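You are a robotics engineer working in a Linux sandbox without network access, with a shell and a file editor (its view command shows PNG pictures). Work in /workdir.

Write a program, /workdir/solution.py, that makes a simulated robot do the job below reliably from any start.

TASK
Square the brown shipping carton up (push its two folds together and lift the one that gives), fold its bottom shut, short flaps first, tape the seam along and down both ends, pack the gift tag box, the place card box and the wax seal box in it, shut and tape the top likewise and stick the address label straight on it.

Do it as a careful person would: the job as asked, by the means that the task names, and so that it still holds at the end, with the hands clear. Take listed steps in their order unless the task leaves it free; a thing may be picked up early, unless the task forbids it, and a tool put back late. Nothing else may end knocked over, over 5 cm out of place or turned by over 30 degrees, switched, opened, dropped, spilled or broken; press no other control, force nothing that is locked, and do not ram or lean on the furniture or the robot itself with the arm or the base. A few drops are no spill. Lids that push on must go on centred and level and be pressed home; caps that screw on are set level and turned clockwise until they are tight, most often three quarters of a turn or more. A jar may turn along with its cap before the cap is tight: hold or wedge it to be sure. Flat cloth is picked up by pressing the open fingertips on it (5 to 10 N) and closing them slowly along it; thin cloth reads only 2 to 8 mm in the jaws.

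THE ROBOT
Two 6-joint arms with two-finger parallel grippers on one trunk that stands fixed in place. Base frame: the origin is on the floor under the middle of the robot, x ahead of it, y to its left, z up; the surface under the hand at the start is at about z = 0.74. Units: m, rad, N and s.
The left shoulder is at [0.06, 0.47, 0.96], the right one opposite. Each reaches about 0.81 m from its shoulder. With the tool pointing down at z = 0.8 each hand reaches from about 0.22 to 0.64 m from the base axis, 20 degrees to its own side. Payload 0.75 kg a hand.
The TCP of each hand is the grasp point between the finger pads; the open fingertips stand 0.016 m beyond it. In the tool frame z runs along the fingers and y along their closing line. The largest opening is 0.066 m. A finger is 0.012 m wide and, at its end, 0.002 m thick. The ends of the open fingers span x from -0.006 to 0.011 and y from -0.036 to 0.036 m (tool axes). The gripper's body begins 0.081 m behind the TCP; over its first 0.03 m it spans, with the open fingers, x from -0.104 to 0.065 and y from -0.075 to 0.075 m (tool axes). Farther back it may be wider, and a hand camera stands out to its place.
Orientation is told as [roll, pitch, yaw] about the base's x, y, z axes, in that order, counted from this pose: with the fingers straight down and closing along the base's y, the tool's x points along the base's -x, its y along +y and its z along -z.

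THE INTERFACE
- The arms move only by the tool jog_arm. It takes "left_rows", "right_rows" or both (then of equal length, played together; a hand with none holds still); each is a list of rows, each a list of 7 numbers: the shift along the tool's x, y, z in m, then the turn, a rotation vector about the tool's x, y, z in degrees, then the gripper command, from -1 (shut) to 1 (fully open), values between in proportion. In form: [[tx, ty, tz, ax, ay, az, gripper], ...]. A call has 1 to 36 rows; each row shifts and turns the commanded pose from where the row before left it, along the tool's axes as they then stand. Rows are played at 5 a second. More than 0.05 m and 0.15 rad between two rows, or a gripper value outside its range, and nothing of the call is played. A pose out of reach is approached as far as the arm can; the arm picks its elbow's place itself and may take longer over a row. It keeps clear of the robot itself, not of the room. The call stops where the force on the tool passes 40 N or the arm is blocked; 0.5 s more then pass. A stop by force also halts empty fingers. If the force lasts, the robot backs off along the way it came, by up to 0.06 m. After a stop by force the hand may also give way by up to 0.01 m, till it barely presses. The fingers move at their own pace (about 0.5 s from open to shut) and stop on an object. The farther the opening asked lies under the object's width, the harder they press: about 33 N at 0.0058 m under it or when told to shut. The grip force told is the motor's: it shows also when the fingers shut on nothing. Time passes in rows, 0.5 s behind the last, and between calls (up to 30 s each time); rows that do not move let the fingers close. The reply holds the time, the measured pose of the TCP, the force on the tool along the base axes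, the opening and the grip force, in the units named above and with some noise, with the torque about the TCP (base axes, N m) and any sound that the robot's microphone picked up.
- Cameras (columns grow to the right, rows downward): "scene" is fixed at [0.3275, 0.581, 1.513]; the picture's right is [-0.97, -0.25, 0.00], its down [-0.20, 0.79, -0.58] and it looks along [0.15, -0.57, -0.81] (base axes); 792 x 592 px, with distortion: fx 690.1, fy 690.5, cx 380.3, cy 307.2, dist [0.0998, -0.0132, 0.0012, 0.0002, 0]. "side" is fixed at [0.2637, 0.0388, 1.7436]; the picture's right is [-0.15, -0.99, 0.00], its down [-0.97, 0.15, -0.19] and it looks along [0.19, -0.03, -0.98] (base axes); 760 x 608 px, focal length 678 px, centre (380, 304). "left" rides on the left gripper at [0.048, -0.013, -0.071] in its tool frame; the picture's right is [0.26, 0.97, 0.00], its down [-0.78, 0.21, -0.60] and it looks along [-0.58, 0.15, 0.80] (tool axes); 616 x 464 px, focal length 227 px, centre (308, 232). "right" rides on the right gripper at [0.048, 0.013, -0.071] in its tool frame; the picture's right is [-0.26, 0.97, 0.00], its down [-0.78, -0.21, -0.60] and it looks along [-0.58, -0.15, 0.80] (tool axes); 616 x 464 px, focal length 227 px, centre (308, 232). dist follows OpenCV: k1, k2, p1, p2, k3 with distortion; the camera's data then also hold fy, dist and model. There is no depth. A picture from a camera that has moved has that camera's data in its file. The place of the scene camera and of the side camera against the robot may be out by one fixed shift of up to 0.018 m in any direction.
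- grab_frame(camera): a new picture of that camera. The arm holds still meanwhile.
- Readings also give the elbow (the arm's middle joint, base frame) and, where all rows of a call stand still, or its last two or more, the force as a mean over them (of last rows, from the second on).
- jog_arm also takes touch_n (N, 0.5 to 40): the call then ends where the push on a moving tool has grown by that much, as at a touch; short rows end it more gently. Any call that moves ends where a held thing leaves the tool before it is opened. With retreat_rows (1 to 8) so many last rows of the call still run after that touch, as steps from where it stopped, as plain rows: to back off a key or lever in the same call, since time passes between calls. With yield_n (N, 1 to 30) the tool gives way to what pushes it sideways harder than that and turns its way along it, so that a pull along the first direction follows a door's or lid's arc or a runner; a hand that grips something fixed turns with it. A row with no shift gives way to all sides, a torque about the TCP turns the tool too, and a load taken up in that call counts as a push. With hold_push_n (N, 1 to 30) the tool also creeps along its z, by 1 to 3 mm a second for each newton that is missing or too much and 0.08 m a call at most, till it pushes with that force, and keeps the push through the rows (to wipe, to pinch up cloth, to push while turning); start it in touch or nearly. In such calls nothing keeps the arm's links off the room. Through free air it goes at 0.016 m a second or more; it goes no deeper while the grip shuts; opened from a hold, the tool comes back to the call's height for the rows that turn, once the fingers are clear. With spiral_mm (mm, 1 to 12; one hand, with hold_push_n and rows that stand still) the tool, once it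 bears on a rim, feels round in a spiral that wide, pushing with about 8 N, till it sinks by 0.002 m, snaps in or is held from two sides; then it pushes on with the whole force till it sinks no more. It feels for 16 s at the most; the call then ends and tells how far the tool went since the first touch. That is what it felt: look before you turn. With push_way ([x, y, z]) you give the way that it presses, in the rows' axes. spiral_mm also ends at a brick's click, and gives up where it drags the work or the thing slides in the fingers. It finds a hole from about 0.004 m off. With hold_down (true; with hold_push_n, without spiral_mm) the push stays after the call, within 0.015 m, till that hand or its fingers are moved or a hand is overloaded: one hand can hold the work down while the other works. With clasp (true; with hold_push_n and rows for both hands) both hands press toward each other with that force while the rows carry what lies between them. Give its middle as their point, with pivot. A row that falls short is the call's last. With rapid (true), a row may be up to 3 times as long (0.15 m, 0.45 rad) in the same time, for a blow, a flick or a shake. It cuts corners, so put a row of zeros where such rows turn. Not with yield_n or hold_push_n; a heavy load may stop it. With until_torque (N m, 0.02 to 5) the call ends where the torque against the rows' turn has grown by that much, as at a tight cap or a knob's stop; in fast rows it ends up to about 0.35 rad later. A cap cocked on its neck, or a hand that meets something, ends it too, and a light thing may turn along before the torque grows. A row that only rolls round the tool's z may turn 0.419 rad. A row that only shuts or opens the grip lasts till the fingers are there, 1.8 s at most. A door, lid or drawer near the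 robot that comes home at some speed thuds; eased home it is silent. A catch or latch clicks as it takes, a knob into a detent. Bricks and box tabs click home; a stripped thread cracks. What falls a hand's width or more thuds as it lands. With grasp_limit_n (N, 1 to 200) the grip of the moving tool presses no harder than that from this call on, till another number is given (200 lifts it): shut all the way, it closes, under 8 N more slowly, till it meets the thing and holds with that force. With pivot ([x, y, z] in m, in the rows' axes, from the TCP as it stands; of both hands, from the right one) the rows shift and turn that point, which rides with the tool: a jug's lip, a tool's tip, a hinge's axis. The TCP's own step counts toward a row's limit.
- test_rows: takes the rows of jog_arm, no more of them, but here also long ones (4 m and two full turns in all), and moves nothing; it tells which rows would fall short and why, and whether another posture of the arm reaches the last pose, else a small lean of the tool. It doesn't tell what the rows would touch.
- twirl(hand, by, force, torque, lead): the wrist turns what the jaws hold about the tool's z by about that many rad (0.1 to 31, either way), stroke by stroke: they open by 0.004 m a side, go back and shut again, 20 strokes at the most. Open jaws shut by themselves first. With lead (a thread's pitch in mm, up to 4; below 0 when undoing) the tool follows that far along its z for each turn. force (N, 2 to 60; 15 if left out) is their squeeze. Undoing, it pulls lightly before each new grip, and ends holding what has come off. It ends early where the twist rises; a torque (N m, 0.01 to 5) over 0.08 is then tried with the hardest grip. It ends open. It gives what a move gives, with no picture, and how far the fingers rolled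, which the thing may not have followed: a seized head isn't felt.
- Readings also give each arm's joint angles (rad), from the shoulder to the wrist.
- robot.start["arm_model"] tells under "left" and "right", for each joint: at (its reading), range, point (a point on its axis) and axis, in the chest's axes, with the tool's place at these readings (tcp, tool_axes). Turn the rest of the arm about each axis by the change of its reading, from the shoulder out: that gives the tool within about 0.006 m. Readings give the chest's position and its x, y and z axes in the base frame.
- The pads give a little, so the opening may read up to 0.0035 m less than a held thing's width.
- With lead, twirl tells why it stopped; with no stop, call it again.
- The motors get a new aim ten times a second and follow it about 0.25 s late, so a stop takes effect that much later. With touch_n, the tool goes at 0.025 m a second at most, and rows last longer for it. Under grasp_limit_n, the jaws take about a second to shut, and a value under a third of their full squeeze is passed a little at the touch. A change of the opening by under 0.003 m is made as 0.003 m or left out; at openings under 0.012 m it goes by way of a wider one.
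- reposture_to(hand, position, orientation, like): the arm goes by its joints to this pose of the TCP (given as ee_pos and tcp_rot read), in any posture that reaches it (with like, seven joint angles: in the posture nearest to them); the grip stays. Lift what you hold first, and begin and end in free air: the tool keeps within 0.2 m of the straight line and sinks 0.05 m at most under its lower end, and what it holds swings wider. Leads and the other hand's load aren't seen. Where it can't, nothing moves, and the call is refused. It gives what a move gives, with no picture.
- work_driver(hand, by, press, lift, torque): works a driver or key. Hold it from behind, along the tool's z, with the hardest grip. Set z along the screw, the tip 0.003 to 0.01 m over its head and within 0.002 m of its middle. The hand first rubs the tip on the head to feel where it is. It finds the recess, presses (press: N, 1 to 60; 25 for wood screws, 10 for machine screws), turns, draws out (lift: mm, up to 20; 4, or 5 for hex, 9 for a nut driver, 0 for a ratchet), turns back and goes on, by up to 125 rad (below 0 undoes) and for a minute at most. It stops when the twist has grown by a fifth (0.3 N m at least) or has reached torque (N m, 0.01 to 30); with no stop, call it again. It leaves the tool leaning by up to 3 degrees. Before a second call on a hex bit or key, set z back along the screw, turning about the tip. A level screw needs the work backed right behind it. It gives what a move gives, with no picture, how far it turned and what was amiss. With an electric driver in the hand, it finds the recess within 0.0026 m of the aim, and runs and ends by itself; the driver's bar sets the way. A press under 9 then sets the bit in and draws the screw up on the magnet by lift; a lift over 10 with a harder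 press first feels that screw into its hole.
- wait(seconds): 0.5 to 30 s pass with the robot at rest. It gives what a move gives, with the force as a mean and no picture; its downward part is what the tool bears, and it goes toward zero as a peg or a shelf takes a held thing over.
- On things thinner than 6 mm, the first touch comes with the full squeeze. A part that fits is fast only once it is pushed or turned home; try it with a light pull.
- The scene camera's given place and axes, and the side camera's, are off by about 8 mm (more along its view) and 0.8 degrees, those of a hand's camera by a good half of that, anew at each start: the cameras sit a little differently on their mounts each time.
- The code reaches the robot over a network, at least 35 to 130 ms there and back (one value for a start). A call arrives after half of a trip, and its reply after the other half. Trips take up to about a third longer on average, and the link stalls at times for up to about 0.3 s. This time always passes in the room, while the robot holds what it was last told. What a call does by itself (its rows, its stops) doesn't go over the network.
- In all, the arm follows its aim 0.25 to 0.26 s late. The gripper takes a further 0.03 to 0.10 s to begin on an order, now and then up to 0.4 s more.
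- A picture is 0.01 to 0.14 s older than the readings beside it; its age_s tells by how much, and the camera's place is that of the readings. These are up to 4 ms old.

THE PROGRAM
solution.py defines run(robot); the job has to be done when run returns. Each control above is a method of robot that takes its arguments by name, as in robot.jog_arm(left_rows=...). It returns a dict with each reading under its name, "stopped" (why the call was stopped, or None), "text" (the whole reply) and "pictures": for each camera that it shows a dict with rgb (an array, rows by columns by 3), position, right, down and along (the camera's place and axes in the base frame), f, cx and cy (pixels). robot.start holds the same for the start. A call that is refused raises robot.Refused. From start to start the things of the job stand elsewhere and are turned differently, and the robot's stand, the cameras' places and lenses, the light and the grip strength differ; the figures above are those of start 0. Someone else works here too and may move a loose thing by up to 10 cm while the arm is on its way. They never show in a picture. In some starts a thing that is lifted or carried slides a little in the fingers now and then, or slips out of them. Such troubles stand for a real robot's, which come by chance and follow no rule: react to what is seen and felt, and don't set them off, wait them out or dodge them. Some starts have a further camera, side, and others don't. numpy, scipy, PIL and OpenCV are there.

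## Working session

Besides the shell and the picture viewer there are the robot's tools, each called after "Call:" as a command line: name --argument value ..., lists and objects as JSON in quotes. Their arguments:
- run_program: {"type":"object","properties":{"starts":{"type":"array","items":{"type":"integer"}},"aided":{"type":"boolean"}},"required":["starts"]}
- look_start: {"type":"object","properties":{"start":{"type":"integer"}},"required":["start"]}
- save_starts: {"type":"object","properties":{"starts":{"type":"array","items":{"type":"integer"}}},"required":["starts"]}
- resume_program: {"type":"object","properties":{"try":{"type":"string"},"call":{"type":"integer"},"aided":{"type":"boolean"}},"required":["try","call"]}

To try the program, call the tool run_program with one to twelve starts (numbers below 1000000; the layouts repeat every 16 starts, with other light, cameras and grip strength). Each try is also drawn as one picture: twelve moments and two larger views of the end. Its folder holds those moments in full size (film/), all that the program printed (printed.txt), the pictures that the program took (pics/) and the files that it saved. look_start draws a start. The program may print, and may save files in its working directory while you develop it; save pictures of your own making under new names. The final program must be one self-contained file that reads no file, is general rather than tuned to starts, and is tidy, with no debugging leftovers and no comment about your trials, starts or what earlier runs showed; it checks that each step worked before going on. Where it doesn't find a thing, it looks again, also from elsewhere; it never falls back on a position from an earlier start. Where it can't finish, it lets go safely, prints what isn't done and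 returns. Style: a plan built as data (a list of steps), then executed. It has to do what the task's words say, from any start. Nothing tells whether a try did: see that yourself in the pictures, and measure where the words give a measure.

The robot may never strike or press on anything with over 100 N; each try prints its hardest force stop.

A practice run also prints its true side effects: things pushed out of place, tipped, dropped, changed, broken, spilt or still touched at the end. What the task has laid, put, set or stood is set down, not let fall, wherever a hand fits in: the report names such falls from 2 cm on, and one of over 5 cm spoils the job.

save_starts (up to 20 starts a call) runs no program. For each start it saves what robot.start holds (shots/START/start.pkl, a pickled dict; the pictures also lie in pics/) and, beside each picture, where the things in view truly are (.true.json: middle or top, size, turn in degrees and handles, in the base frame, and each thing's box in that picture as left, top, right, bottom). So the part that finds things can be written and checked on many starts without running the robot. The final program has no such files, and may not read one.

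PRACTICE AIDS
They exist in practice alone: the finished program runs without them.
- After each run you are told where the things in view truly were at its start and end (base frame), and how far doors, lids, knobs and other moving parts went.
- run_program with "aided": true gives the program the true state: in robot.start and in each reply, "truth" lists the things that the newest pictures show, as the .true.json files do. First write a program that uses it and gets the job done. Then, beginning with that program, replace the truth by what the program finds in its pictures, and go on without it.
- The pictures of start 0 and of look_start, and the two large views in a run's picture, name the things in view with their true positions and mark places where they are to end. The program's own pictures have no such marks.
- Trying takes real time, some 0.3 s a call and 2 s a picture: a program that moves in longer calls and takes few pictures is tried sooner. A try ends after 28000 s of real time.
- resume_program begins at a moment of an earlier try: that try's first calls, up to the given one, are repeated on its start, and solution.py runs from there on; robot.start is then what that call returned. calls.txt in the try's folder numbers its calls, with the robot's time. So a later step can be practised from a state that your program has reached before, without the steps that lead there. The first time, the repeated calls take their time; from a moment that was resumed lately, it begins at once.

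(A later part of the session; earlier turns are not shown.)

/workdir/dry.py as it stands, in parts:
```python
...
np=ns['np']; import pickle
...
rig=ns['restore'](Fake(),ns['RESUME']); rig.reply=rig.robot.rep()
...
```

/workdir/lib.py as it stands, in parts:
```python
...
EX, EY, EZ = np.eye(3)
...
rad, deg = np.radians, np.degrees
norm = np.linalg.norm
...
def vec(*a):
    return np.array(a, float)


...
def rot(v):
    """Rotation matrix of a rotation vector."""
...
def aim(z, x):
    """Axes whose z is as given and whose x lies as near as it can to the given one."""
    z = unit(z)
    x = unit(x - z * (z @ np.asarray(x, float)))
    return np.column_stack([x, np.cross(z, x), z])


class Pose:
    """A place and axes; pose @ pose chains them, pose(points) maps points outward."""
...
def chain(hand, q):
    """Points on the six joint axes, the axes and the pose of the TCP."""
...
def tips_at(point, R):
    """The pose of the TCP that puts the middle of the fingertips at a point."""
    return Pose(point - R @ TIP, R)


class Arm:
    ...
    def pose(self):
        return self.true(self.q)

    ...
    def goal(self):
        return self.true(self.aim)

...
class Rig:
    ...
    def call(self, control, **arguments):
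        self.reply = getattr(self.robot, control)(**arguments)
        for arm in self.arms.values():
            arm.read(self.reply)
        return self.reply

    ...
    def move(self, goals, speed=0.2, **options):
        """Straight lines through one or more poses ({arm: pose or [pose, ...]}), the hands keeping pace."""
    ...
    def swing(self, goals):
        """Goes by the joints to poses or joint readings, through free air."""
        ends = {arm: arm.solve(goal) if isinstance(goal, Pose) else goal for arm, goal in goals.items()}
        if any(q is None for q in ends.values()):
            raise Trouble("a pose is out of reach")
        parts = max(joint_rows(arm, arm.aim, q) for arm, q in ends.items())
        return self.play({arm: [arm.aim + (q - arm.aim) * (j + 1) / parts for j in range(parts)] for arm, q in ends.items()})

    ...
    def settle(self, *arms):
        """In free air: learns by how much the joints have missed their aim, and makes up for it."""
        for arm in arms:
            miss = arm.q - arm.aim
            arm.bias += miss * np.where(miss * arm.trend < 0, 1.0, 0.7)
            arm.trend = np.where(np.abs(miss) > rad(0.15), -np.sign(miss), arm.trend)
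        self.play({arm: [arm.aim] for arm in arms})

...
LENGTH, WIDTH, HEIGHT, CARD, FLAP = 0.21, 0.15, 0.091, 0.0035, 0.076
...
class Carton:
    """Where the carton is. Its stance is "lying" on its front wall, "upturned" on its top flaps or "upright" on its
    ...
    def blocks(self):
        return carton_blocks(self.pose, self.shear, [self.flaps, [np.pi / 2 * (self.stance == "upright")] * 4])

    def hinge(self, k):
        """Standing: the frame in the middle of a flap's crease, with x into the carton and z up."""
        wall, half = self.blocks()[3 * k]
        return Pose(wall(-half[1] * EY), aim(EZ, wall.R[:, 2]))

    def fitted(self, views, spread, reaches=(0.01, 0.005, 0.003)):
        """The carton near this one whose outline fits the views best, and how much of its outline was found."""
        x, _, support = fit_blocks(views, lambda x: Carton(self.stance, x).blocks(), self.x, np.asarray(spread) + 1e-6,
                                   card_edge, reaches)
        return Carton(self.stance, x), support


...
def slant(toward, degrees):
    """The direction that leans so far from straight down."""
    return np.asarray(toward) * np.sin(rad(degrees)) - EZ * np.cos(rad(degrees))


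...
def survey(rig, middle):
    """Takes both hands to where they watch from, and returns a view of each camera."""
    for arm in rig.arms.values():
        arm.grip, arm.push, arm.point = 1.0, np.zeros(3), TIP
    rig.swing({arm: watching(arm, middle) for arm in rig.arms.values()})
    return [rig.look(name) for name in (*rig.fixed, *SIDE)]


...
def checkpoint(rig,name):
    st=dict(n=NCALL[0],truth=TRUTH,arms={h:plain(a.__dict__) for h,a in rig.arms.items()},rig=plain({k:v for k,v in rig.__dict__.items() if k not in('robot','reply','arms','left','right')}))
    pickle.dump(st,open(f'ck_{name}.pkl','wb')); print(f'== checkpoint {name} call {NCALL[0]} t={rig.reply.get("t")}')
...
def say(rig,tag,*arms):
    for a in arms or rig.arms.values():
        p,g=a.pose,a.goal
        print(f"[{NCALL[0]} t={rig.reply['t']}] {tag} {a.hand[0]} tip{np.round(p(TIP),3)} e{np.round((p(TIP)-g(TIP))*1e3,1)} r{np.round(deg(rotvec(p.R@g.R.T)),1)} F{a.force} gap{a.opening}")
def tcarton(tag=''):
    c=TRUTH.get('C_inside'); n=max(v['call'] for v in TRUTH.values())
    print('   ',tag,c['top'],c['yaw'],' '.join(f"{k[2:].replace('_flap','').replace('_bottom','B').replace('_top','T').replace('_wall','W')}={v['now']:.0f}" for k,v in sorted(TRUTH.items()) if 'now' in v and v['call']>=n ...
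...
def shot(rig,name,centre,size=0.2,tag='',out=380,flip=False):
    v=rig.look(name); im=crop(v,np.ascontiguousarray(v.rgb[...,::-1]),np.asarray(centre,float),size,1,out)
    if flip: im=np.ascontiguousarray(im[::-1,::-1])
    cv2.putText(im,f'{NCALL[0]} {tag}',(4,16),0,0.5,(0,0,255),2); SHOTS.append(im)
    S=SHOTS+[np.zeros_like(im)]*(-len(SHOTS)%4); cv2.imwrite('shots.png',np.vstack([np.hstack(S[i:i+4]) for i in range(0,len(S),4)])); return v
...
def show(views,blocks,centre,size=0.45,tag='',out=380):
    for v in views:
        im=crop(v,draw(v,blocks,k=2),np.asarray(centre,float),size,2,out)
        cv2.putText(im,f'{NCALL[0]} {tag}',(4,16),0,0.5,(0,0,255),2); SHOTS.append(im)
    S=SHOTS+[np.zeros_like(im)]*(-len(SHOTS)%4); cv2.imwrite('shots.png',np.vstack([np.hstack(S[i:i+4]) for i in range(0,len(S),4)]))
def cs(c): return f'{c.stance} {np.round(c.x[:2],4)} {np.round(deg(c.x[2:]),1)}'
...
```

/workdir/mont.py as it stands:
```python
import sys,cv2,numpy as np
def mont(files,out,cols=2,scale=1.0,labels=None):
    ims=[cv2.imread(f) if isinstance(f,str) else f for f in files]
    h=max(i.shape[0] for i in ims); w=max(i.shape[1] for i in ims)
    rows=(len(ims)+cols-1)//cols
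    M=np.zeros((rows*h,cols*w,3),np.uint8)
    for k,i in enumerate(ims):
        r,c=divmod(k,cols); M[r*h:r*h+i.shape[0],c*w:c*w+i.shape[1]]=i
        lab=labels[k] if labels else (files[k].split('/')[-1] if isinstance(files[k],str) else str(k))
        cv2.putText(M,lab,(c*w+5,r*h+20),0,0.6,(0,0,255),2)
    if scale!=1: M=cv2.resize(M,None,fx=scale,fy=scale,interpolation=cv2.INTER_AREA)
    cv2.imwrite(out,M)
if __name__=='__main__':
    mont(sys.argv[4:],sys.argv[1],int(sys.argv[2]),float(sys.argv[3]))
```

```bash
cd /workdir && ./last
```

```text
## runs/041_start15
[133 t=183.0] th15 l tip[0.511 0.042 0.969] e[ 7.2  6.8 -0.9] r[ 0.2 -1.   0.6] F[22.6 -7.6  1. ] gap0.0
[133 t=183.0] th15 r tip[0.368 0.021 0.971] e[ 1.5 -2.9  1.4] r[-0.1  0.1 -0.2] F[-13.7 -12.2   2.7] gap0.0
     [0.436, 0.034, 0.901] -79.0 backB=14 backT=-0 backW=90 frontB=14 frontT=1 leftB=78 leftW=90 rightB=80 rightT=0 rightW=90
[135 t=184.6] th30 l tip[0.512 0.056 0.969] e[24.7 22.5  4.7] r[-0.2 -1.9  2.6] F[24.  -3.3  4.9] gap0.0
[135 t=184.6] th30 r tip[0.375 0.028 0.971] e[-7.6  2.5  6.1] r[0.1 0.  0.4] F[-17.4 -15.3   9.1] gap0.0
     [0.439, 0.044, 0.901] -76.0 backB=14 backT=0 backW=90 frontB=15 frontT=-0 leftB=78 leftW=90 rightB=80 rightT=0 rightW=90
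[137 t=186.7] th60 l tip[0.509 0.079 0.963] e[47.1 37.1 20.6] r[-1.5 -3.8  5.8] F[28.3 -2.  11.6] gap0.0
[137 t=186.7] th60 r tip[0.379 0.038 0.971] e[-30.1  21.3  28.2] r[ 2.3 -0.4  3.1] F[-18.  -11.1  24.9] gap0.0
     [0.439, 0.058, 0.901] -71.0 backB=16 backT=0 backW=90 frontB=17 frontT=-0 leftB=79 leftT=0 leftW=90 rightB=80 rightW=90
[139] STOP stopped in row 5 (right hand): the force on the tool passed its limit at 44 N (the readings are from after the
[139]   >> ['stops so far: 1, the hardest at 44 N']
[139 t=188.5] th90 l tip[0.513 0.09  0.961] e[0. 0. 0.] r[0. 0. 0.] F[-4.6  4.2 -2. ] gap0.0
[139 t=188.5] th90 r tip[0.374 0.039 0.956] e[0. 0. 0.] r[0. 0. 0.] F[-2.5 -1.5 -1.2] gap0.0
     [0.441, 0.06, 0.901] -64.0 backB=12 backT=0 backW=91 frontB=12 frontT=-1 leftB=80 leftT=2 leftW=89 rightB=80 rightW=89
[141] STOP stopped in row 7 (left hand): the force on the tool passed its limit at 43 N (the readings are from after the 
[141]   >> ['stops so far: 2, the hardest at 44 N']
[141 t=190.7] th105 l tip[0.514 0.091 0.963] e[0. 0. 0.] r[0. 0. 0.] F[ 2.7 -1.4  2.5] gap0.0
[141 t=190.7] th105 r tip[0.372 0.037 0.938] e[0. 0. 0.] r[0. 0. 0.] F[-5.3 -6.   0.1] gap0.0
     [0.443, 0.06, 0.901] -64.0 backB=12 backT=0 backW=90 frontB=13 frontT=-0 leftB=79 leftT=2 leftW=90 rightB=80 rightW=90
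[143]   >> ['stops so far: 2, the hardest at 44 N']
[143 t=199.6] held l tip[0.514 0.091 0.963] e[-0.4  0.5  0.2] r[-0.   0.1 -0.1] F[ 4.  -1.2  2.1] gap0.0
[143 t=199.6] held r tip[0.371 0.037 0.939] e[-0.3  0.1  0.4] r[-0.1 -0.1  0.2] F[-1.7 -3.2  1. ] gap0.0
     [0.443, 0.06, 0.901] -63.0 backB=12 backT=0 backW=90 frontB=13 frontT=-0 leftB=79 leftT=2 leftW=90 rightB=80 rightW=90
[144] STOP stopped in row 8 (left hand): the arm was blocked (hand on something outside); the commanded pose is now the m
[144]   >> ['stops so far: 3, the hardest at 44 N']
     [0.446, 0.061, 0.902] -59.0 backB=9 backT=0 backW=91 frontB=11 frontT=-0 leftB=79 leftT=1 leftW=89 rightB=80 rightW=89
[145]   >> ['stops so far: 3, the hardest at 44 N']
     [0.404, 0.057, 0.901] -51.0 backB=4 backW=92 frontB=5 frontT=-0 leftB=77 leftT=1 leftW=88 rightB=80 rightW=88
upturned [0.4337 0.0328] [-82.4  79.2  29.7  80.1  34.7  80.1] 0.09378663540445487
== checkpoint long call 149 t=204.4
```

View /workdir/v/s.png

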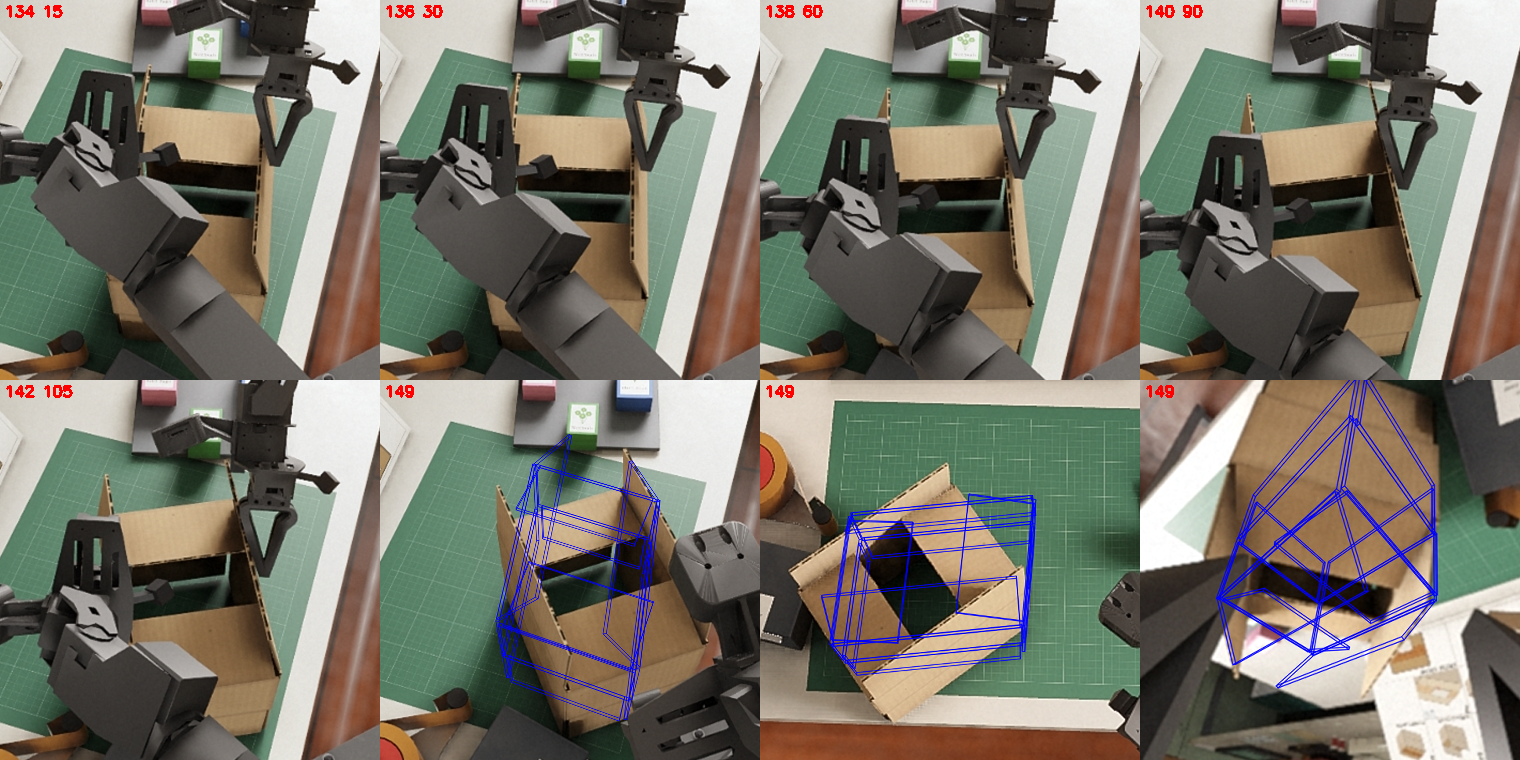

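```bash
cd /workdir
cat > e.py <<'EOF'
RESUME='/workdir/runs/040_start15/ck_short.pkl'
def main(rig):
    L,R=rig.left,rig.right
    c=Carton('upturned',rig.cx)
    Hs={L:c.hinge(3),R:c.hinge(1)}
    def at(a,th,off=0):
        H=Hs[a]; t=rad(th); r=0.046
        p=H(r*vec(np.sin(t),0,np.cos(t))+(CARD/2+0.002+off)*vec(-np.cos(t),0,np.sin(t)))
        return tips_at(p,aim(slant(H.R[:,0],np.interp(th,[80,140],[20,6])),-c.w))
    for a in Hs: a.grip=-1
    rig.swing({a:at(a,80,off=0.1) for a in Hs}); rig.move({a:at(a,80,off=0.015) for a in Hs}); rig.settle(L,R)
    for lo,hi,F in ((75,120,5),(120,140,6),(140,150,7),(150,155,9)):
        t=rad(hi)
        for a in Hs: a.push=F*(np.cos(t)*Hs[a].R[:,0]-np.sin(t)*EZ)
        rig.move({a:[at(a,t) for t in np.arange(lo+5,hi+1,5)] for a in Hs},0.1); say(rig,f'th{hi}'); shot(rig,'scene',vec(0.45,0.03,0.9),0.4,f'{hi}'); tcarton()
    rig.call('wait',seconds=20); say(rig,'held'); tcarton()
    for a in Hs: a.push=0*EZ
    rig.move({a:[at(a,120),at(a,80),at(a,80,0.1)] for a in Hs},0.1); tcarton()
    views=survey(rig,vec(0.45,0.02)); tcarton()
    c,s=Carton('upturned',np.r_[c.x[:4],0,rad(90),0,rad(90)]).fitted(views,[0.01,0.01,0.1,0.1,0.05,0.2,0.05,0.2]); print(cs(c),s)
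    show(views[:3],c.blocks(),vec(0.45,0.02,0.85))
    rig.cx=c.x; checkpoint(rig,'short')
EOF
./mk e.py && python3 dry.py
```

```text
dry ok, t= 35.0
```

Call:
resume_program --try "040_start15" --call 129 --aided true

```text
start 15: the program ran to its end; ended at 215 s after 18 calls; force stops 0; side effects: none; picture: runs/042_start15/film.png
truly, at the start (base frame, m): brown shipping carton middle [0.482, 0.034, 0.742], turned -87.0 degrees; gift tag box middle [0.605, -0.354, 0.764], turned -165.0 degrees; brown shipping carton inside top [0.443, 0.032, 0.818], turned -87.0 degrees; place card box middle [0.462, -0.381, 0.763], turned -165.0 degrees; wax seal box middle [0.513, -0.29, 0.766], turned -165.0 degrees; address label middle [0.383, 0.266, 0.815], turned -103.0 degrees; brown shipping carton left bottom flap middle [0.401, 0.06, 0.748], turned to 0.0 degrees (shut 90.0, open 0.0); brown shipping carton front bottom flap middle [0.399, 0.029, 0.742], turned to 0.0 degrees (shut 90.0, open 0.0); brown shipping carton left wall middle [0.481, 0.064, 0.748], turned to 2.0 degrees (shut 90.0, open 0.0); label feeder middle [0.427, 0.256, 0.777], turned -103.0 degrees; brown shipping carton back bottom flap middle [0.406, -0.12, 0.751], turned to 0.0 degrees (shut 90.0, open 0.0); brown shipping carton left top flap middle [0.561, 0.068, 0.748], turned to 0.0 degrees (shut 90.0, open 0.0); brown shipping carton front top flap middle [0.566, 0.038, 0.742], turned to 0.0 degrees (shut 90.0, open 0.0); brown shipping carton back wall middle [0.49, -0.116, 0.751], turned to 178.0 degrees (shut 90.0, open 0.0); brown shipping carton back top flap middle [0.574, -0.112, 0.751], turned to 0.0 degrees (shut 90.0, open 0.0); red tape gun middle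 [0.58, 0.33, 0.769], turned -90.0 degrees
truly, at the end (base frame, m): brown shipping carton middle [0.35, 0.02, 0.861], turned -83.0 degrees; gift tag box middle [0.605, -0.354, 0.764], turned -165.0 degrees; brown shipping carton inside top [0.426, 0.03, 0.901], turned -83.0 degrees; place card box middle [0.462, -0.381, 0.763], turned -165.0 degrees; wax seal box middle [0.511, -0.267, 0.766], turned -166.0 degrees; address label middle [0.383, 0.266, 0.815], turned -103.0 degrees; brown shipping carton left bottom flap middle [0.418, 0.097, 0.902], turned to 91.4 degrees (shut 90.0, open 0.0); brown shipping carton front bottom flap middle [0.349, 0.02, 0.945], turned to -1.4 degrees (shut 90.0, open 0.0); brown shipping carton left wall middle [0.414, 0.135, 0.861], turned to 89.3 degrees (shut 90.0, open 0.0); brown shipping carton right bottom flap middle [0.435, -0.039, 0.903], turned to 91.0 degrees (shut 90.0, open 0.0); brown shipping carton right wall middle [0.439, -0.077, 0.861], turned to 89.3 degrees (shut 90.0, open 0.0); brown shipping carton back bottom flap middle [0.504, 0.037, 0.945], turned to -1.4 degrees (shut 90.0, open 0.0); label feeder middle [0.427, 0.256, 0.777], turned -103.0 degrees; brown shipping carton left top flap middle [0.414, 0.135, 0.782], turned to 0.2 degrees (shut 90.0, open 0.0); brown shipping carton right top flap middle [0.439, -0.077, 0.782], turned to 0.0 degrees (shut 90.0, open 0.0); brown shipping carton back wall middle [0.503, 0.037, 0.861], turned to 90.7 degrees (shut 90.0, open 0.0)
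truly, parts that move: brown shipping carton left bottom flap turns from 90 (shut) to 0 (open) degrees: 0 at the start, 0 to 151 on the way, 91.4 at the end; brown shipping carton front bottom flap turns from 90 (shut) to 0 (open) degrees: 0 at the start, -1.5 to 0 on the way, -1.4 at the end; brown shipping carton left wall turns from 90 (shut) to 0 (open) degrees: 2 at the start, 2 to 89.3 on the way, 89.3 at the end; brown shipping carton back bottom flap turns from 90 (shut) to 0 (open) degrees: 0 at the start, -1.5 to 0 on the way, -1.4 at the end; brown shipping carton left top flap turns from 90 (shut) to 0 (open) degrees: 0 at the start, 0 to 0.2 on the way, 0.2 at the end; brown shipping carton front top flap turns from 90 (shut) to 0 (open) degrees: 0 at the start, 0 to 0 on the way, 0 at the end; brown shipping carton back wall turns from 90 (shut) to 0 (open) degrees: 178 at the start, 90.7 to 178 on the way, 90.7 at the end; brown shipping carton back top flap turns from 90 (shut) to 0 (open) degrees: 0 at the start, -1.3 to 1.8 on the way, -0.2 at the end
```

```bash
cd /workdir && ./last
```

```text
## runs/042_start15
[133 t=184.3] th120 l tip[0.43  0.1   0.881] e[ 4.6  5.9 -2.3] r[ 0.7 -0.1  0.4] F[-8.1  6.6  1.9] gap0.0
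[133 t=184.3] th120 r tip[ 0.45  -0.039  0.881] e[ 4.7 -4.5 -2.7] r[-0.4 -0.1 -0.5] F[-9.9 -9.8  0.8] gap0.0
     [0.431, 0.032, 0.901] -83.0 backB=-2 backT=2 backW=92 frontB=-2 leftB=125 leftT=0 leftW=88 rightB=127 rightT=0 rightW=88
[135 t=185.9] th140 l tip[0.429 0.108 0.869] e[ 5.2  5.3 -1.1] r[ 0.5 -0.5  0.4] F[-7.1  5.2  2.3] gap0.0
[135 t=185.9] th140 r tip[ 0.452 -0.05   0.868] e[ 6.2 -5.5 -1.9] r[-0.2  0.1 -0.9] F[-12.1 -10.4   1.2] gap0.0
     [0.431, 0.032, 0.901] -83.0 backB=-2 backT=2 backW=92 frontB=-2 leftB=146 leftT=0 leftW=88 rightB=148 rightT=0 rightW=88
[137 t=187.2] th150 l tip[0.427 0.111 0.865] e[ 3.5  2.  -0. ] r[ 0.5 -0.7 -0.3] F[ 10.5 -14.4   1.5] gap0.0
[137 t=187.2] th150 r tip[ 0.45  -0.052  0.866] e[ 3.1 -1.5  0.7] r[-0.1 -0.2 -0.3] F[12.5 19.9  4.2] gap0.0
     [0.429, 0.031, 0.901] -83.0 backB=-2 backT=-0 backW=92 frontB=-2 leftB=151 leftT=0 leftW=88 rightB=151 rightT=0 rightW=88
[139 t=188.3] th155 l tip[0.426 0.111 0.865] e[ 2.5 -1.8  2. ] r[-0.  -1.2 -1. ] F[ 11.3 -17.    3.3] gap0.0
[139 t=188.3] th155 r tip[ 0.448 -0.052  0.866] e[1.4 1.9 3.1] r[ 0.5 -0.6 -0. ] F[11.5 23.7  5.9] gap0.0
     [0.428, 0.031, 0.901] -83.0 backB=-2 backT=-1 backW=92 frontB=-2 leftB=151 leftT=0 leftW=88 rightB=150 rightT=0 rightW=88
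[141 t=209.2] held l tip[0.424 0.111 0.865] e[ 1.  -1.3  2.1] r[-0.2 -1.1 -0.6] F[  4.3 -12.6   0.4] gap0.0
[141 t=209.2] held r tip[ 0.446 -0.051  0.866] e[-0.7  2.4  3.1] r[ 0.5 -0.4  0.1] F[ 1.3 11.2  1.3] gap0.0
     [0.426, 0.03, 0.901] -83.0 backB=-1 backT=-1 backW=91 frontB=-1 leftB=151 leftT=0 leftW=89 rightB=150 rightT=0 rightW=89
     [0.426, 0.03, 0.901] -83.0 backB=-1 backT=-0 backW=91 frontB=-1 leftB=91 leftT=0 leftW=89 rightB=91 rightT=0 rightW=89
     [0.426, 0.03, 0.901] -83.0 backB=-1 backW=91 frontB=-1 leftB=91 leftT=0 leftW=89 rightB=91 rightT=0 rightW=89
upturned [0.4331 0.0289] [-83.1  89.   -2.5  83.9   0.3  91.2] 0.6897347174163783
== checkpoint short call 147 t=214.3
```

```bash
cd /workdir
cat > e.py <<'EOF'
RESUME='/workdir/runs/042_start15/ck_short.pkl'
def main(rig):
    L,R=rig.left,rig.right
    c=Carton('upturned',rig.cx)
    Hs={L:c.hinge(2),R:c.hinge(0)}
    def at(a,th,r=None,off=0):
        H=Hs[a]; t=rad(th); r=np.interp(th,[0,90],[0.064,0.058])
        p=H(r*vec(np.sin(t),0,np.cos(t))+(CARD/2+0.005*np.cos(t)+0.002+off)*vec(-np.cos(t),0,np.sin(t)))-a.side*c.u*np.interp(th,[30,90],[0,0.025])
        return tips_at(p,aim(slant(a.side*c.u,42),-c.w))
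    for a in Hs: a.grip=-1
    rig.swing({a:at(a,0,off=0.02)+0.06*EZ for a in Hs}); rig.move({a:at(a,0,off=0.015) for a in Hs}); rig.settle(L,R)
    for lo,hi in ((-5,15),(15,30),(30,60),(60,90),(90,100)):
        t=rad(hi)
        for a in Hs: a.push=5*(np.cos(t)*Hs[a].R[:,0]-np.sin(t)*EZ)
        rig.move({a:[at(a,t) for t in np.arange(lo+5,hi+1,5)] for a in Hs},0.1); say(rig,f'th{hi}'); shot(rig,'scene',vec(0.45,0.03,0.9),0.4,f'{hi}'); tcarton()
        if max(norm(a.pose.p-a.goal.p) for a in Hs)>0.025: break
    rig.call('wait',seconds=8); say(rig,'held'); tcarton()
    for a in Hs: a.push=0*EZ
    rig.move({a:[at(a,t) for t in (90,75,60,45,30)]+[at(a,30)+0.05*EZ] for a in Hs},0.1); tcarton()
    views=survey(rig,vec(0.45,0.02)); tcarton()
    c,s=Carton('upturned',np.r_[c.x[:4],rad(50),rad(90),rad(50),rad(90)]).fitted(views,[0.01,0.01,0.1,0.1,0.2,0.01,0.2,0.01]); print(cs(c),s)
    show(views[:3],c.blocks(),vec(0.45,0.02,0.85))
    rig.cx=c.x; checkpoint(rig,'long')
EOF
./mk e.py && python3 dry.py
```

```text
dry ok, t= 24.2
```

Call:
resume_program --try "042_start15" --call 147 --aided true

```text
start 15: the program ran to its end; ended at 242 s after 20 calls; force stops 0; side effects: none; picture: runs/043_start15/film.png
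truly, at the start (base frame, m): brown shipping carton middle [0.482, 0.034, 0.742], turned -87.0 degrees; gift tag box middle [0.605, -0.354, 0.764], turned -165.0 degrees; brown shipping carton inside top [0.443, 0.032, 0.818], turned -87.0 degrees; place card box middle [0.462, -0.381, 0.763], turned -165.0 degrees; wax seal box middle [0.513, -0.29, 0.766], turned -165.0 degrees; address label middle [0.383, 0.266, 0.815], turned -103.0 degrees; brown shipping carton left bottom flap middle [0.401, 0.06, 0.748], turned to 0.0 degrees (shut 90.0, open 0.0); brown shipping carton front bottom flap middle [0.399, 0.029, 0.742], turned to 0.0 degrees (shut 90.0, open 0.0); brown shipping carton left wall middle [0.481, 0.064, 0.748], turned to 2.0 degrees (shut 90.0, open 0.0); label feeder middle [0.427, 0.256, 0.777], turned -103.0 degrees; brown shipping carton back bottom flap middle [0.406, -0.12, 0.751], turned to 0.0 degrees (shut 90.0, open 0.0); brown shipping carton left top flap middle [0.561, 0.068, 0.748], turned to 0.0 degrees (shut 90.0, open 0.0); brown shipping carton front top flap middle [0.566, 0.038, 0.742], turned to 0.0 degrees (shut 90.0, open 0.0); brown shipping carton back wall middle [0.49, -0.116, 0.751], turned to 178.0 degrees (shut 90.0, open 0.0); brown shipping carton back top flap middle [0.574, -0.112, 0.751], turned to 0.0 degrees (shut 90.0, open 0.0); red tape gun middle [0.58, 0.33, 0.769], turned -90.0 degrees
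truly, at the end (base frame, m): brown shipping carton middle [0.354, 0.009, 0.861], turned -73.0 degrees; gift tag box middle [0.605, -0.354, 0.764], turned -165.0 degrees; brown shipping carton inside top [0.428, 0.031, 0.901], turned -73.0 degrees; place card box middle [0.462, -0.381, 0.763], turned -165.0 degrees; wax seal box middle [0.511, -0.267, 0.766], turned -166.0 degrees; address label middle [0.383, 0.266, 0.815], turned -103.0 degrees; brown shipping carton left bottom flap middle [0.407, 0.094, 0.902], turned to 91.3 degrees (shut 90.0, open 0.0); brown shipping carton left wall middle [0.398, 0.131, 0.861], turned to 87.4 degrees (shut 90.0, open 0.0); brown shipping carton front bottom flap middle [0.384, 0.018, 0.93], turned to 53.0 degrees (shut 90.0, open 0.0); brown shipping carton right bottom flap middle [0.45, -0.037, 0.903], turned to 90.9 degrees (shut 90.0, open 0.0); brown shipping carton right wall middle [0.46, -0.074, 0.861], turned to 87.4 degrees (shut 90.0, open 0.0); brown shipping carton back bottom flap middle [0.474, 0.038, 0.93], turned to 52.9 degrees (shut 90.0, open 0.0); brown shipping carton left top flap middle [0.398, 0.13, 0.782], turned to 0.2 degrees (shut 90.0, open 0.0); label feeder middle [0.427, 0.256, 0.777], turned -103.0 degrees; brown shipping carton back wall middle [0.503, 0.047, 0.861], turned to 92.6 degrees (shut 90.0, open 0.0); brown shipping carton right top flap middle [0.459, -0.074, 0.782], turned to 0.0 degrees (shut 90.0, open 0.0)
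truly, parts that move: brown shipping carton left bottom flap turns from 90 (shut) to 0 (open) degrees: 0 at the start, 0 to 151 on the way, 91.3 at the end; brown shipping carton front bottom flap turns from 90 (shut) to 0 (open) degrees: 0 at the start, -1.5 to 90.4 on the way, 53 at the end; brown shipping carton left wall turns from 90 (shut) to 0 (open) degrees: 2 at the start, 2 to 90.8 on the way, 87.4 at the end; brown shipping carton back bottom flap turns from 90 (shut) to 0 (open) degrees: 0 at the start, -1.5 to 90.4 on the way, 52.9 at the end; brown shipping carton left top flap turns from 90 (shut) to 0 (open) degrees: 0 at the start, 0 to 0.2 on the way, 0.2 at the end; brown shipping carton front top flap turns from 90 (shut) to 0 (open) degrees: 0 at the start, 0 to 4.3 on the way, 1 at the end; brown shipping carton back wall turns from 90 (shut) to 0 (open) degrees: 178 at the start, 89.2 to 178 on the way, 92.6 at the end; brown shipping carton back top flap turns from 90 (shut) to 0 (open) degrees: 0 at the start, -2.2 to 1.8 on the way, -0.1 at the end
```

```bash
cd /workdir && ./last
```

```text
## runs/043_start15
[151 t=221.2] th15 l tip[0.506 0.04  0.971] e[4.3 3.7 0.9] r[-0.3 -0.4  0.9] F[19.4 -7.7  1.9] gap0.0
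[151 t=221.2] th15 r tip[0.367 0.018 0.967] e[ 2.4 -3.5 -2.9] r[-0.6  0.2 -0.3] F[-12.1 -10.1  -1.1] gap0.0
     [0.429, 0.035, 0.901] -75.0 backB=12 backT=-0 backW=93 frontB=17 frontT=1 leftB=91 leftW=87 rightB=91 rightT=0 rightW=87
[153 t=222.6] th30 l tip[0.495 0.042 0.966] e[9.5 8.4 1.3] r[-0.3 -0.6  1.3] F[19.3 -6.   1.7] gap0.0
[153 t=222.6] th30 r tip[0.375 0.025 0.963] e[-5.1  1.2 -2.2] r[-0.3 -0.2  0.7] F[-13.8  -7.9   1.3] gap0.0
     [0.429, 0.035, 0.901] -75.0 backB=22 backT=-0 backW=93 frontB=27 frontT=1 leftB=91 leftW=87 rightB=91 rightT=0 rightW=87
[155 t=224.7] th60 l tip[0.466 0.049 0.945] e[6.9 5.9 3. ] r[-0.4 -0.7  0.9] F[13.1 -6.6  2.5] gap0.0
[155 t=224.7] th60 r tip[0.404 0.016 0.942] e[-2.7  2.1  0.1] r[-0.1  0.2  0.3] F[-9.7 -8.5  4.4] gap0.0
     [0.429, 0.035, 0.901] -75.0 backB=53 backT=0 backW=93 frontB=58 frontT=1 leftB=91 leftW=87 rightB=91 rightT=0 rightW=87
[157 t=226.8] th90 l tip[0.451 0.055 0.913] e[ 2.6 -0.1  2.4] r[-0.5 -0.1  0.9] F[ 2.9 -3.   7.7] gap0.0
[157 t=226.8] th90 r tip[0.408 0.011 0.911] e[-9.5  8.   0.4] r[0.1 0.3 0.8] F[0.6 4.  8.9] gap0.0
     [0.424, 0.027, 0.901] -75.0 backB=86 backT=-2 backW=89 frontB=90 frontT=4 leftB=91 leftW=91 rightB=91 rightT=0 rightW=91
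[159 t=228.0] th100 l tip[0.455 0.055 0.909] e[5.7 0.7 9.2] r[-0.9 -1.   0.6] F[ 2.3  0.3 14.5] gap0.0
[159 t=228.0] th100 r tip[0.412 0.012 0.911] e[-5.1  8.8 11.3] r[ 1.3 -0.2  0.3] F[ 3.6  4.5 15.4] gap0.0
     [0.428, 0.028, 0.901] -75.0 backB=90 backT=1 backW=89 frontB=90 frontT=2 leftB=91 leftT=0 leftW=91 rightB=91 rightW=91
[161 t=236.8] held l tip[0.455 0.055 0.909] e[5.9 0.7 9.2] r[-1.1 -0.9  0.9] F[ 1.   0.9 14.1] gap0.0
[161 t=236.8] held r tip[0.412 0.012 0.911] e[-4.9  8.8 11.3] r[ 1.5 -0.   0.1] F[ 2.1  2.7 15.3] gap0.0
     [0.428, 0.028, 0.901] -75.0 backB=90 backT=1 backW=89 frontB=90 frontT=2 leftB=91 leftT=0 leftW=91 rightB=91 rightW=91
     [0.428, 0.031, 0.901] -73.0 backB=53 backT=-0 backW=93 frontB=53 frontT=1 leftB=91 leftT=0 leftW=87 rightB=91 rightW=87
     [0.428, 0.031, 0.901] -73.0 backB=53 backW=93 frontB=53 leftB=91 leftT=0 leftW=87 rightB=91 rightT=0 rightW=87
upturned [0.4341 0.0284] [-73.2  87.4  53.2  90.   53.7  90. ] 0.7762836185819071
== checkpoint long call 167 t=241.5
```

View /workdir/v/s.png

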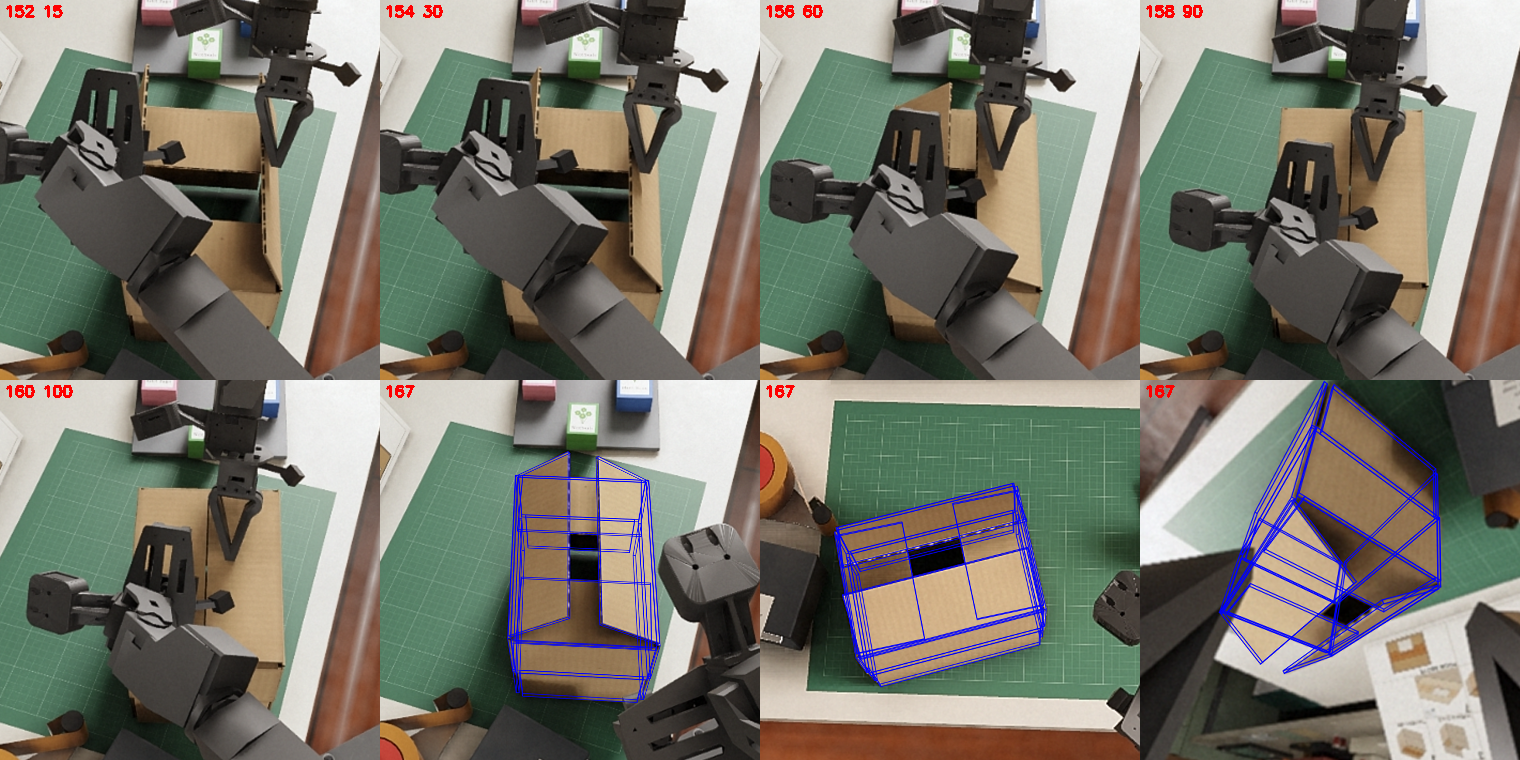

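```bash
cd /workdir
cat > src/e_shapes.py <<'EOF'
# ---------------------------------------------------------------- the shapes of the hands and the tape gun

def span(x, y, z):
    """The block between so much and so much on each axis."""
    low, high = np.array([x, y, z], float).T
    return Pose((low + high) / 2), (high - low) / 2


def placed(pose, blocks):
    return [(pose @ p, half) for p, half in blocks]


def hand_blocks(opening):
    fingers = [span(x, sorted((k * opening / 2, k * (opening / 2 + thick))), z) for k in (-1, 1) for x, thick, z in (
        ((-0.002, 0.009), 0.003, (0.008, 0.016)), ((-0.007, 0.014), 0.009, (-0.006, 0.008)),
        ((-0.015, 0.021), 0.017, (-0.026, -0.006)), ((-0.027, 0.033), 0.028, (-0.07, -0.026)))]
    return fingers + [span((-0.03, 0.045), (-0.075, 0.075), (-0.1, -0.07)), span((0.035, 0.062), (-0.025, 0.025), (-0.09, -0.068)),
                      span((-0.105, -0.03), (-0.022, 0.022), (-0.14, -0.095)), span((-0.035, 0.035), (-0.04, 0.04), (-0.225, -0.1))]


def arm_blocks(arm, q, opening):
    """The hand, the forearm and the upper arm at these joint readings."""
    points, axes, tcp = chain(arm.hand, q + arm.error[:6])
    links = [(Pose((a + b) / 2, aim(b - a, axes[1])), vec(0.032, 0.03, norm(b - a) / 2)) for a, b in (points[2:4], points[1:3])]
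    return placed(Pose(arm.error[6:9]), placed(tcp, hand_blocks(opening)) + links)


def clearance(some, others):
    """A lower bound on the distance between two lists of blocks; below 0 where they overlap."""
    (pa, Ra, ha), (pb, Rb, hb) = ((np.array([p.p for p, _ in blocks]), np.array([p.R.T for p, _ in blocks]),
                                   np.array([half for _, half in blocks])) for blocks in (some, others))
    Ra, Rb = np.broadcast_arrays(Ra[:, None], Rb[None])
    crossed = np.cross(Ra[:, :, :, None], Rb[:, :, None]).reshape(*Ra.shape[:2], 9, 3)
    length = norm(crossed, axis=-1, keepdims=True)
    axes = np.concatenate([Ra, Rb, np.where(length > 1e-3, crossed / (length + 1e-12), EZ)], 2)
    reach = ((np.abs(axes @ Ra.swapaxes(2, 3)) * ha[:, None, None]).sum(-1)
             + (np.abs(axes @ Rb.swapaxes(2, 3)) * hb[None, :, None]).sum(-1))
    return (np.abs((axes * (pb[None] - pa[:, None])[:, :, None]).sum(-1)) - reach).max(-1).min()


# The gun's frame lies in the middle of its roll, with x toward its nose, y away from its roller and z up as it lies.
ROLLER, ROLLER_RADIUS = vec(0.106, -0.06, 0), 0.0125
GUN_BLOCKS = [(Pose(R=rot(rad(a) * EZ)), vec(0.052, 0.014, 0.029)) for a in range(0, 180, 30)] + [
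    span((0.03, 0.105), (-0.062, -0.025), (-0.029, 0.029)), span((-0.19, -0.04), (-0.04, -0.018), (-0.029, -0.007))]
GUN_HOLD = tips_at(vec(-0.072, -0.029, -0.0155), aim(vec(np.sin(rad(42)), 0, -np.cos(rad(42))), -EX))
EOF
python3 mont.py v/a.png 3 1.0 $(ls runs/025_start15/im/*side*.png | head -1) $(ls runs/025_start15/im/*left*.png | head -1) $(ls runs/029_start15/im/*right*.png | head -1); ls runs/025_start15/im runs/029_start15/im
```

```text
runs/025_start15/im:
033_left.png
034_side.png
037_left.png
038_scene.png
042_left.png
043_scene.png
044_side.png

runs/029_start15/im:
054_right.png
056_right.png
058_right.png
059_side.png
065_right.png
067_right.png
069_right.png
070_side.png
```

View /workdir/v/a.png

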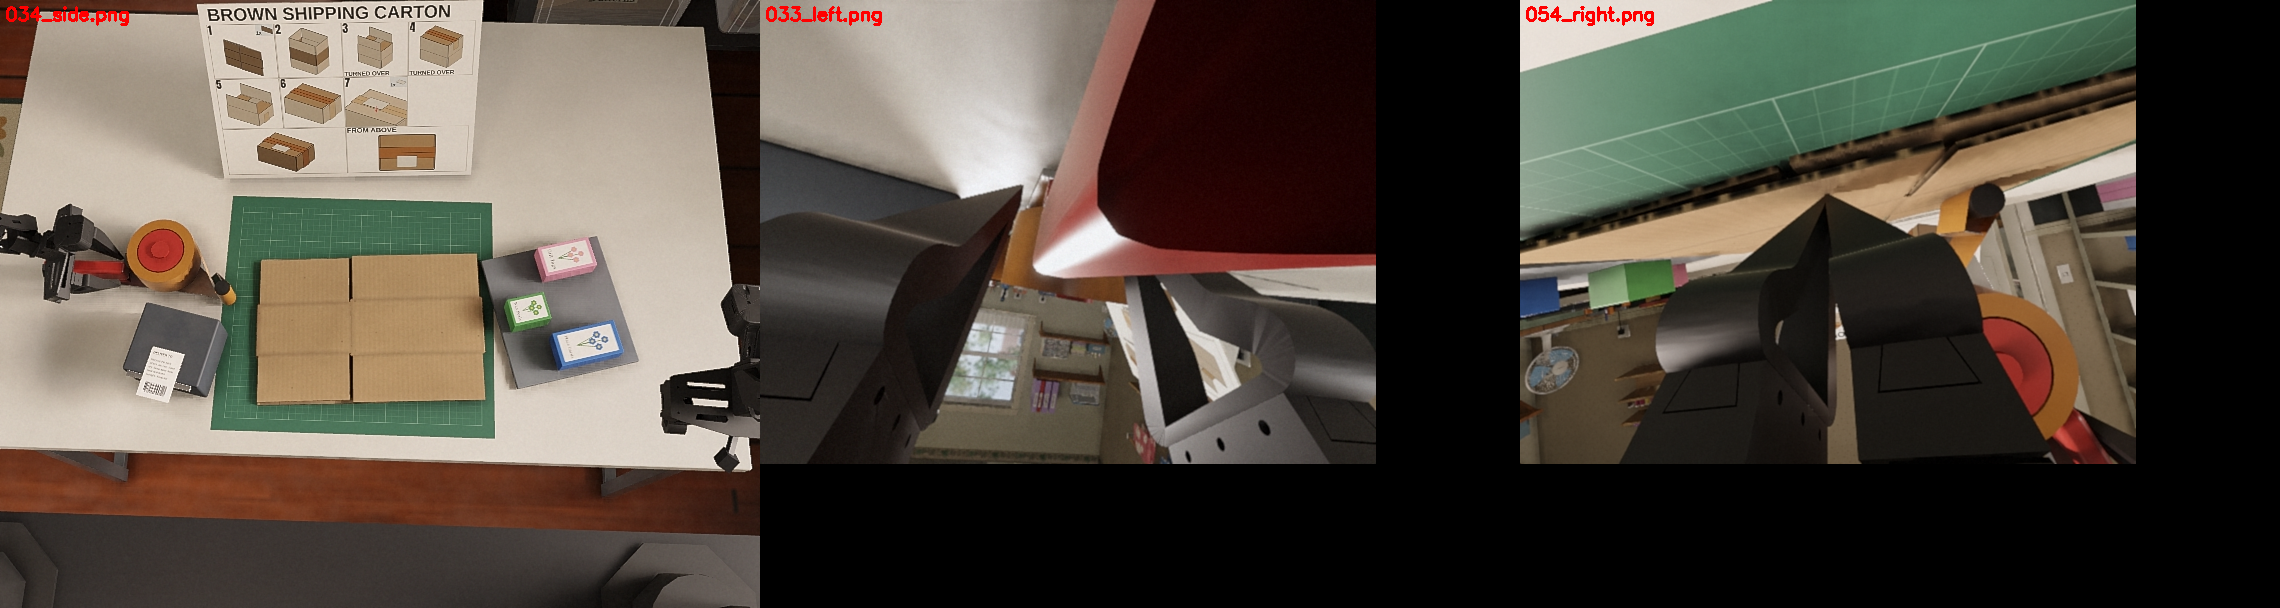

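```bash
cd /workdir && python3 - <<'EOF'
import cv2,numpy as np
ims=[]
for n in ('054','058','065','069'):
    im=cv2.imread(f'runs/029_start15/im/{n}_right.png')[::-1,::-1]
    ims.append(cv2.resize(im[60:340,0:280],None,fx=1.4,fy=1.4,interpolation=cv2.INTER_CUBIC))
a=np.hstack(ims)
s=cv2.imread('runs/025_start15/im/043_scene.png'); t=cv2.imread('runs/025_start15/im/034_side.png')
b=np.hstack([cv2.resize(t[200:320,110:250],(588,504),interpolation=cv2.INTER_CUBIC),cv2.resize(s[100:436,150:542],(588,504),interpolation=cv2.INTER_CUBIC),np.zeros((504,a.shape[1]-1176,3),np.uint8)])
cv2.imwrite('v/a.png',np.vstack([a,b]))
EOF
```

```text
(no output)
```

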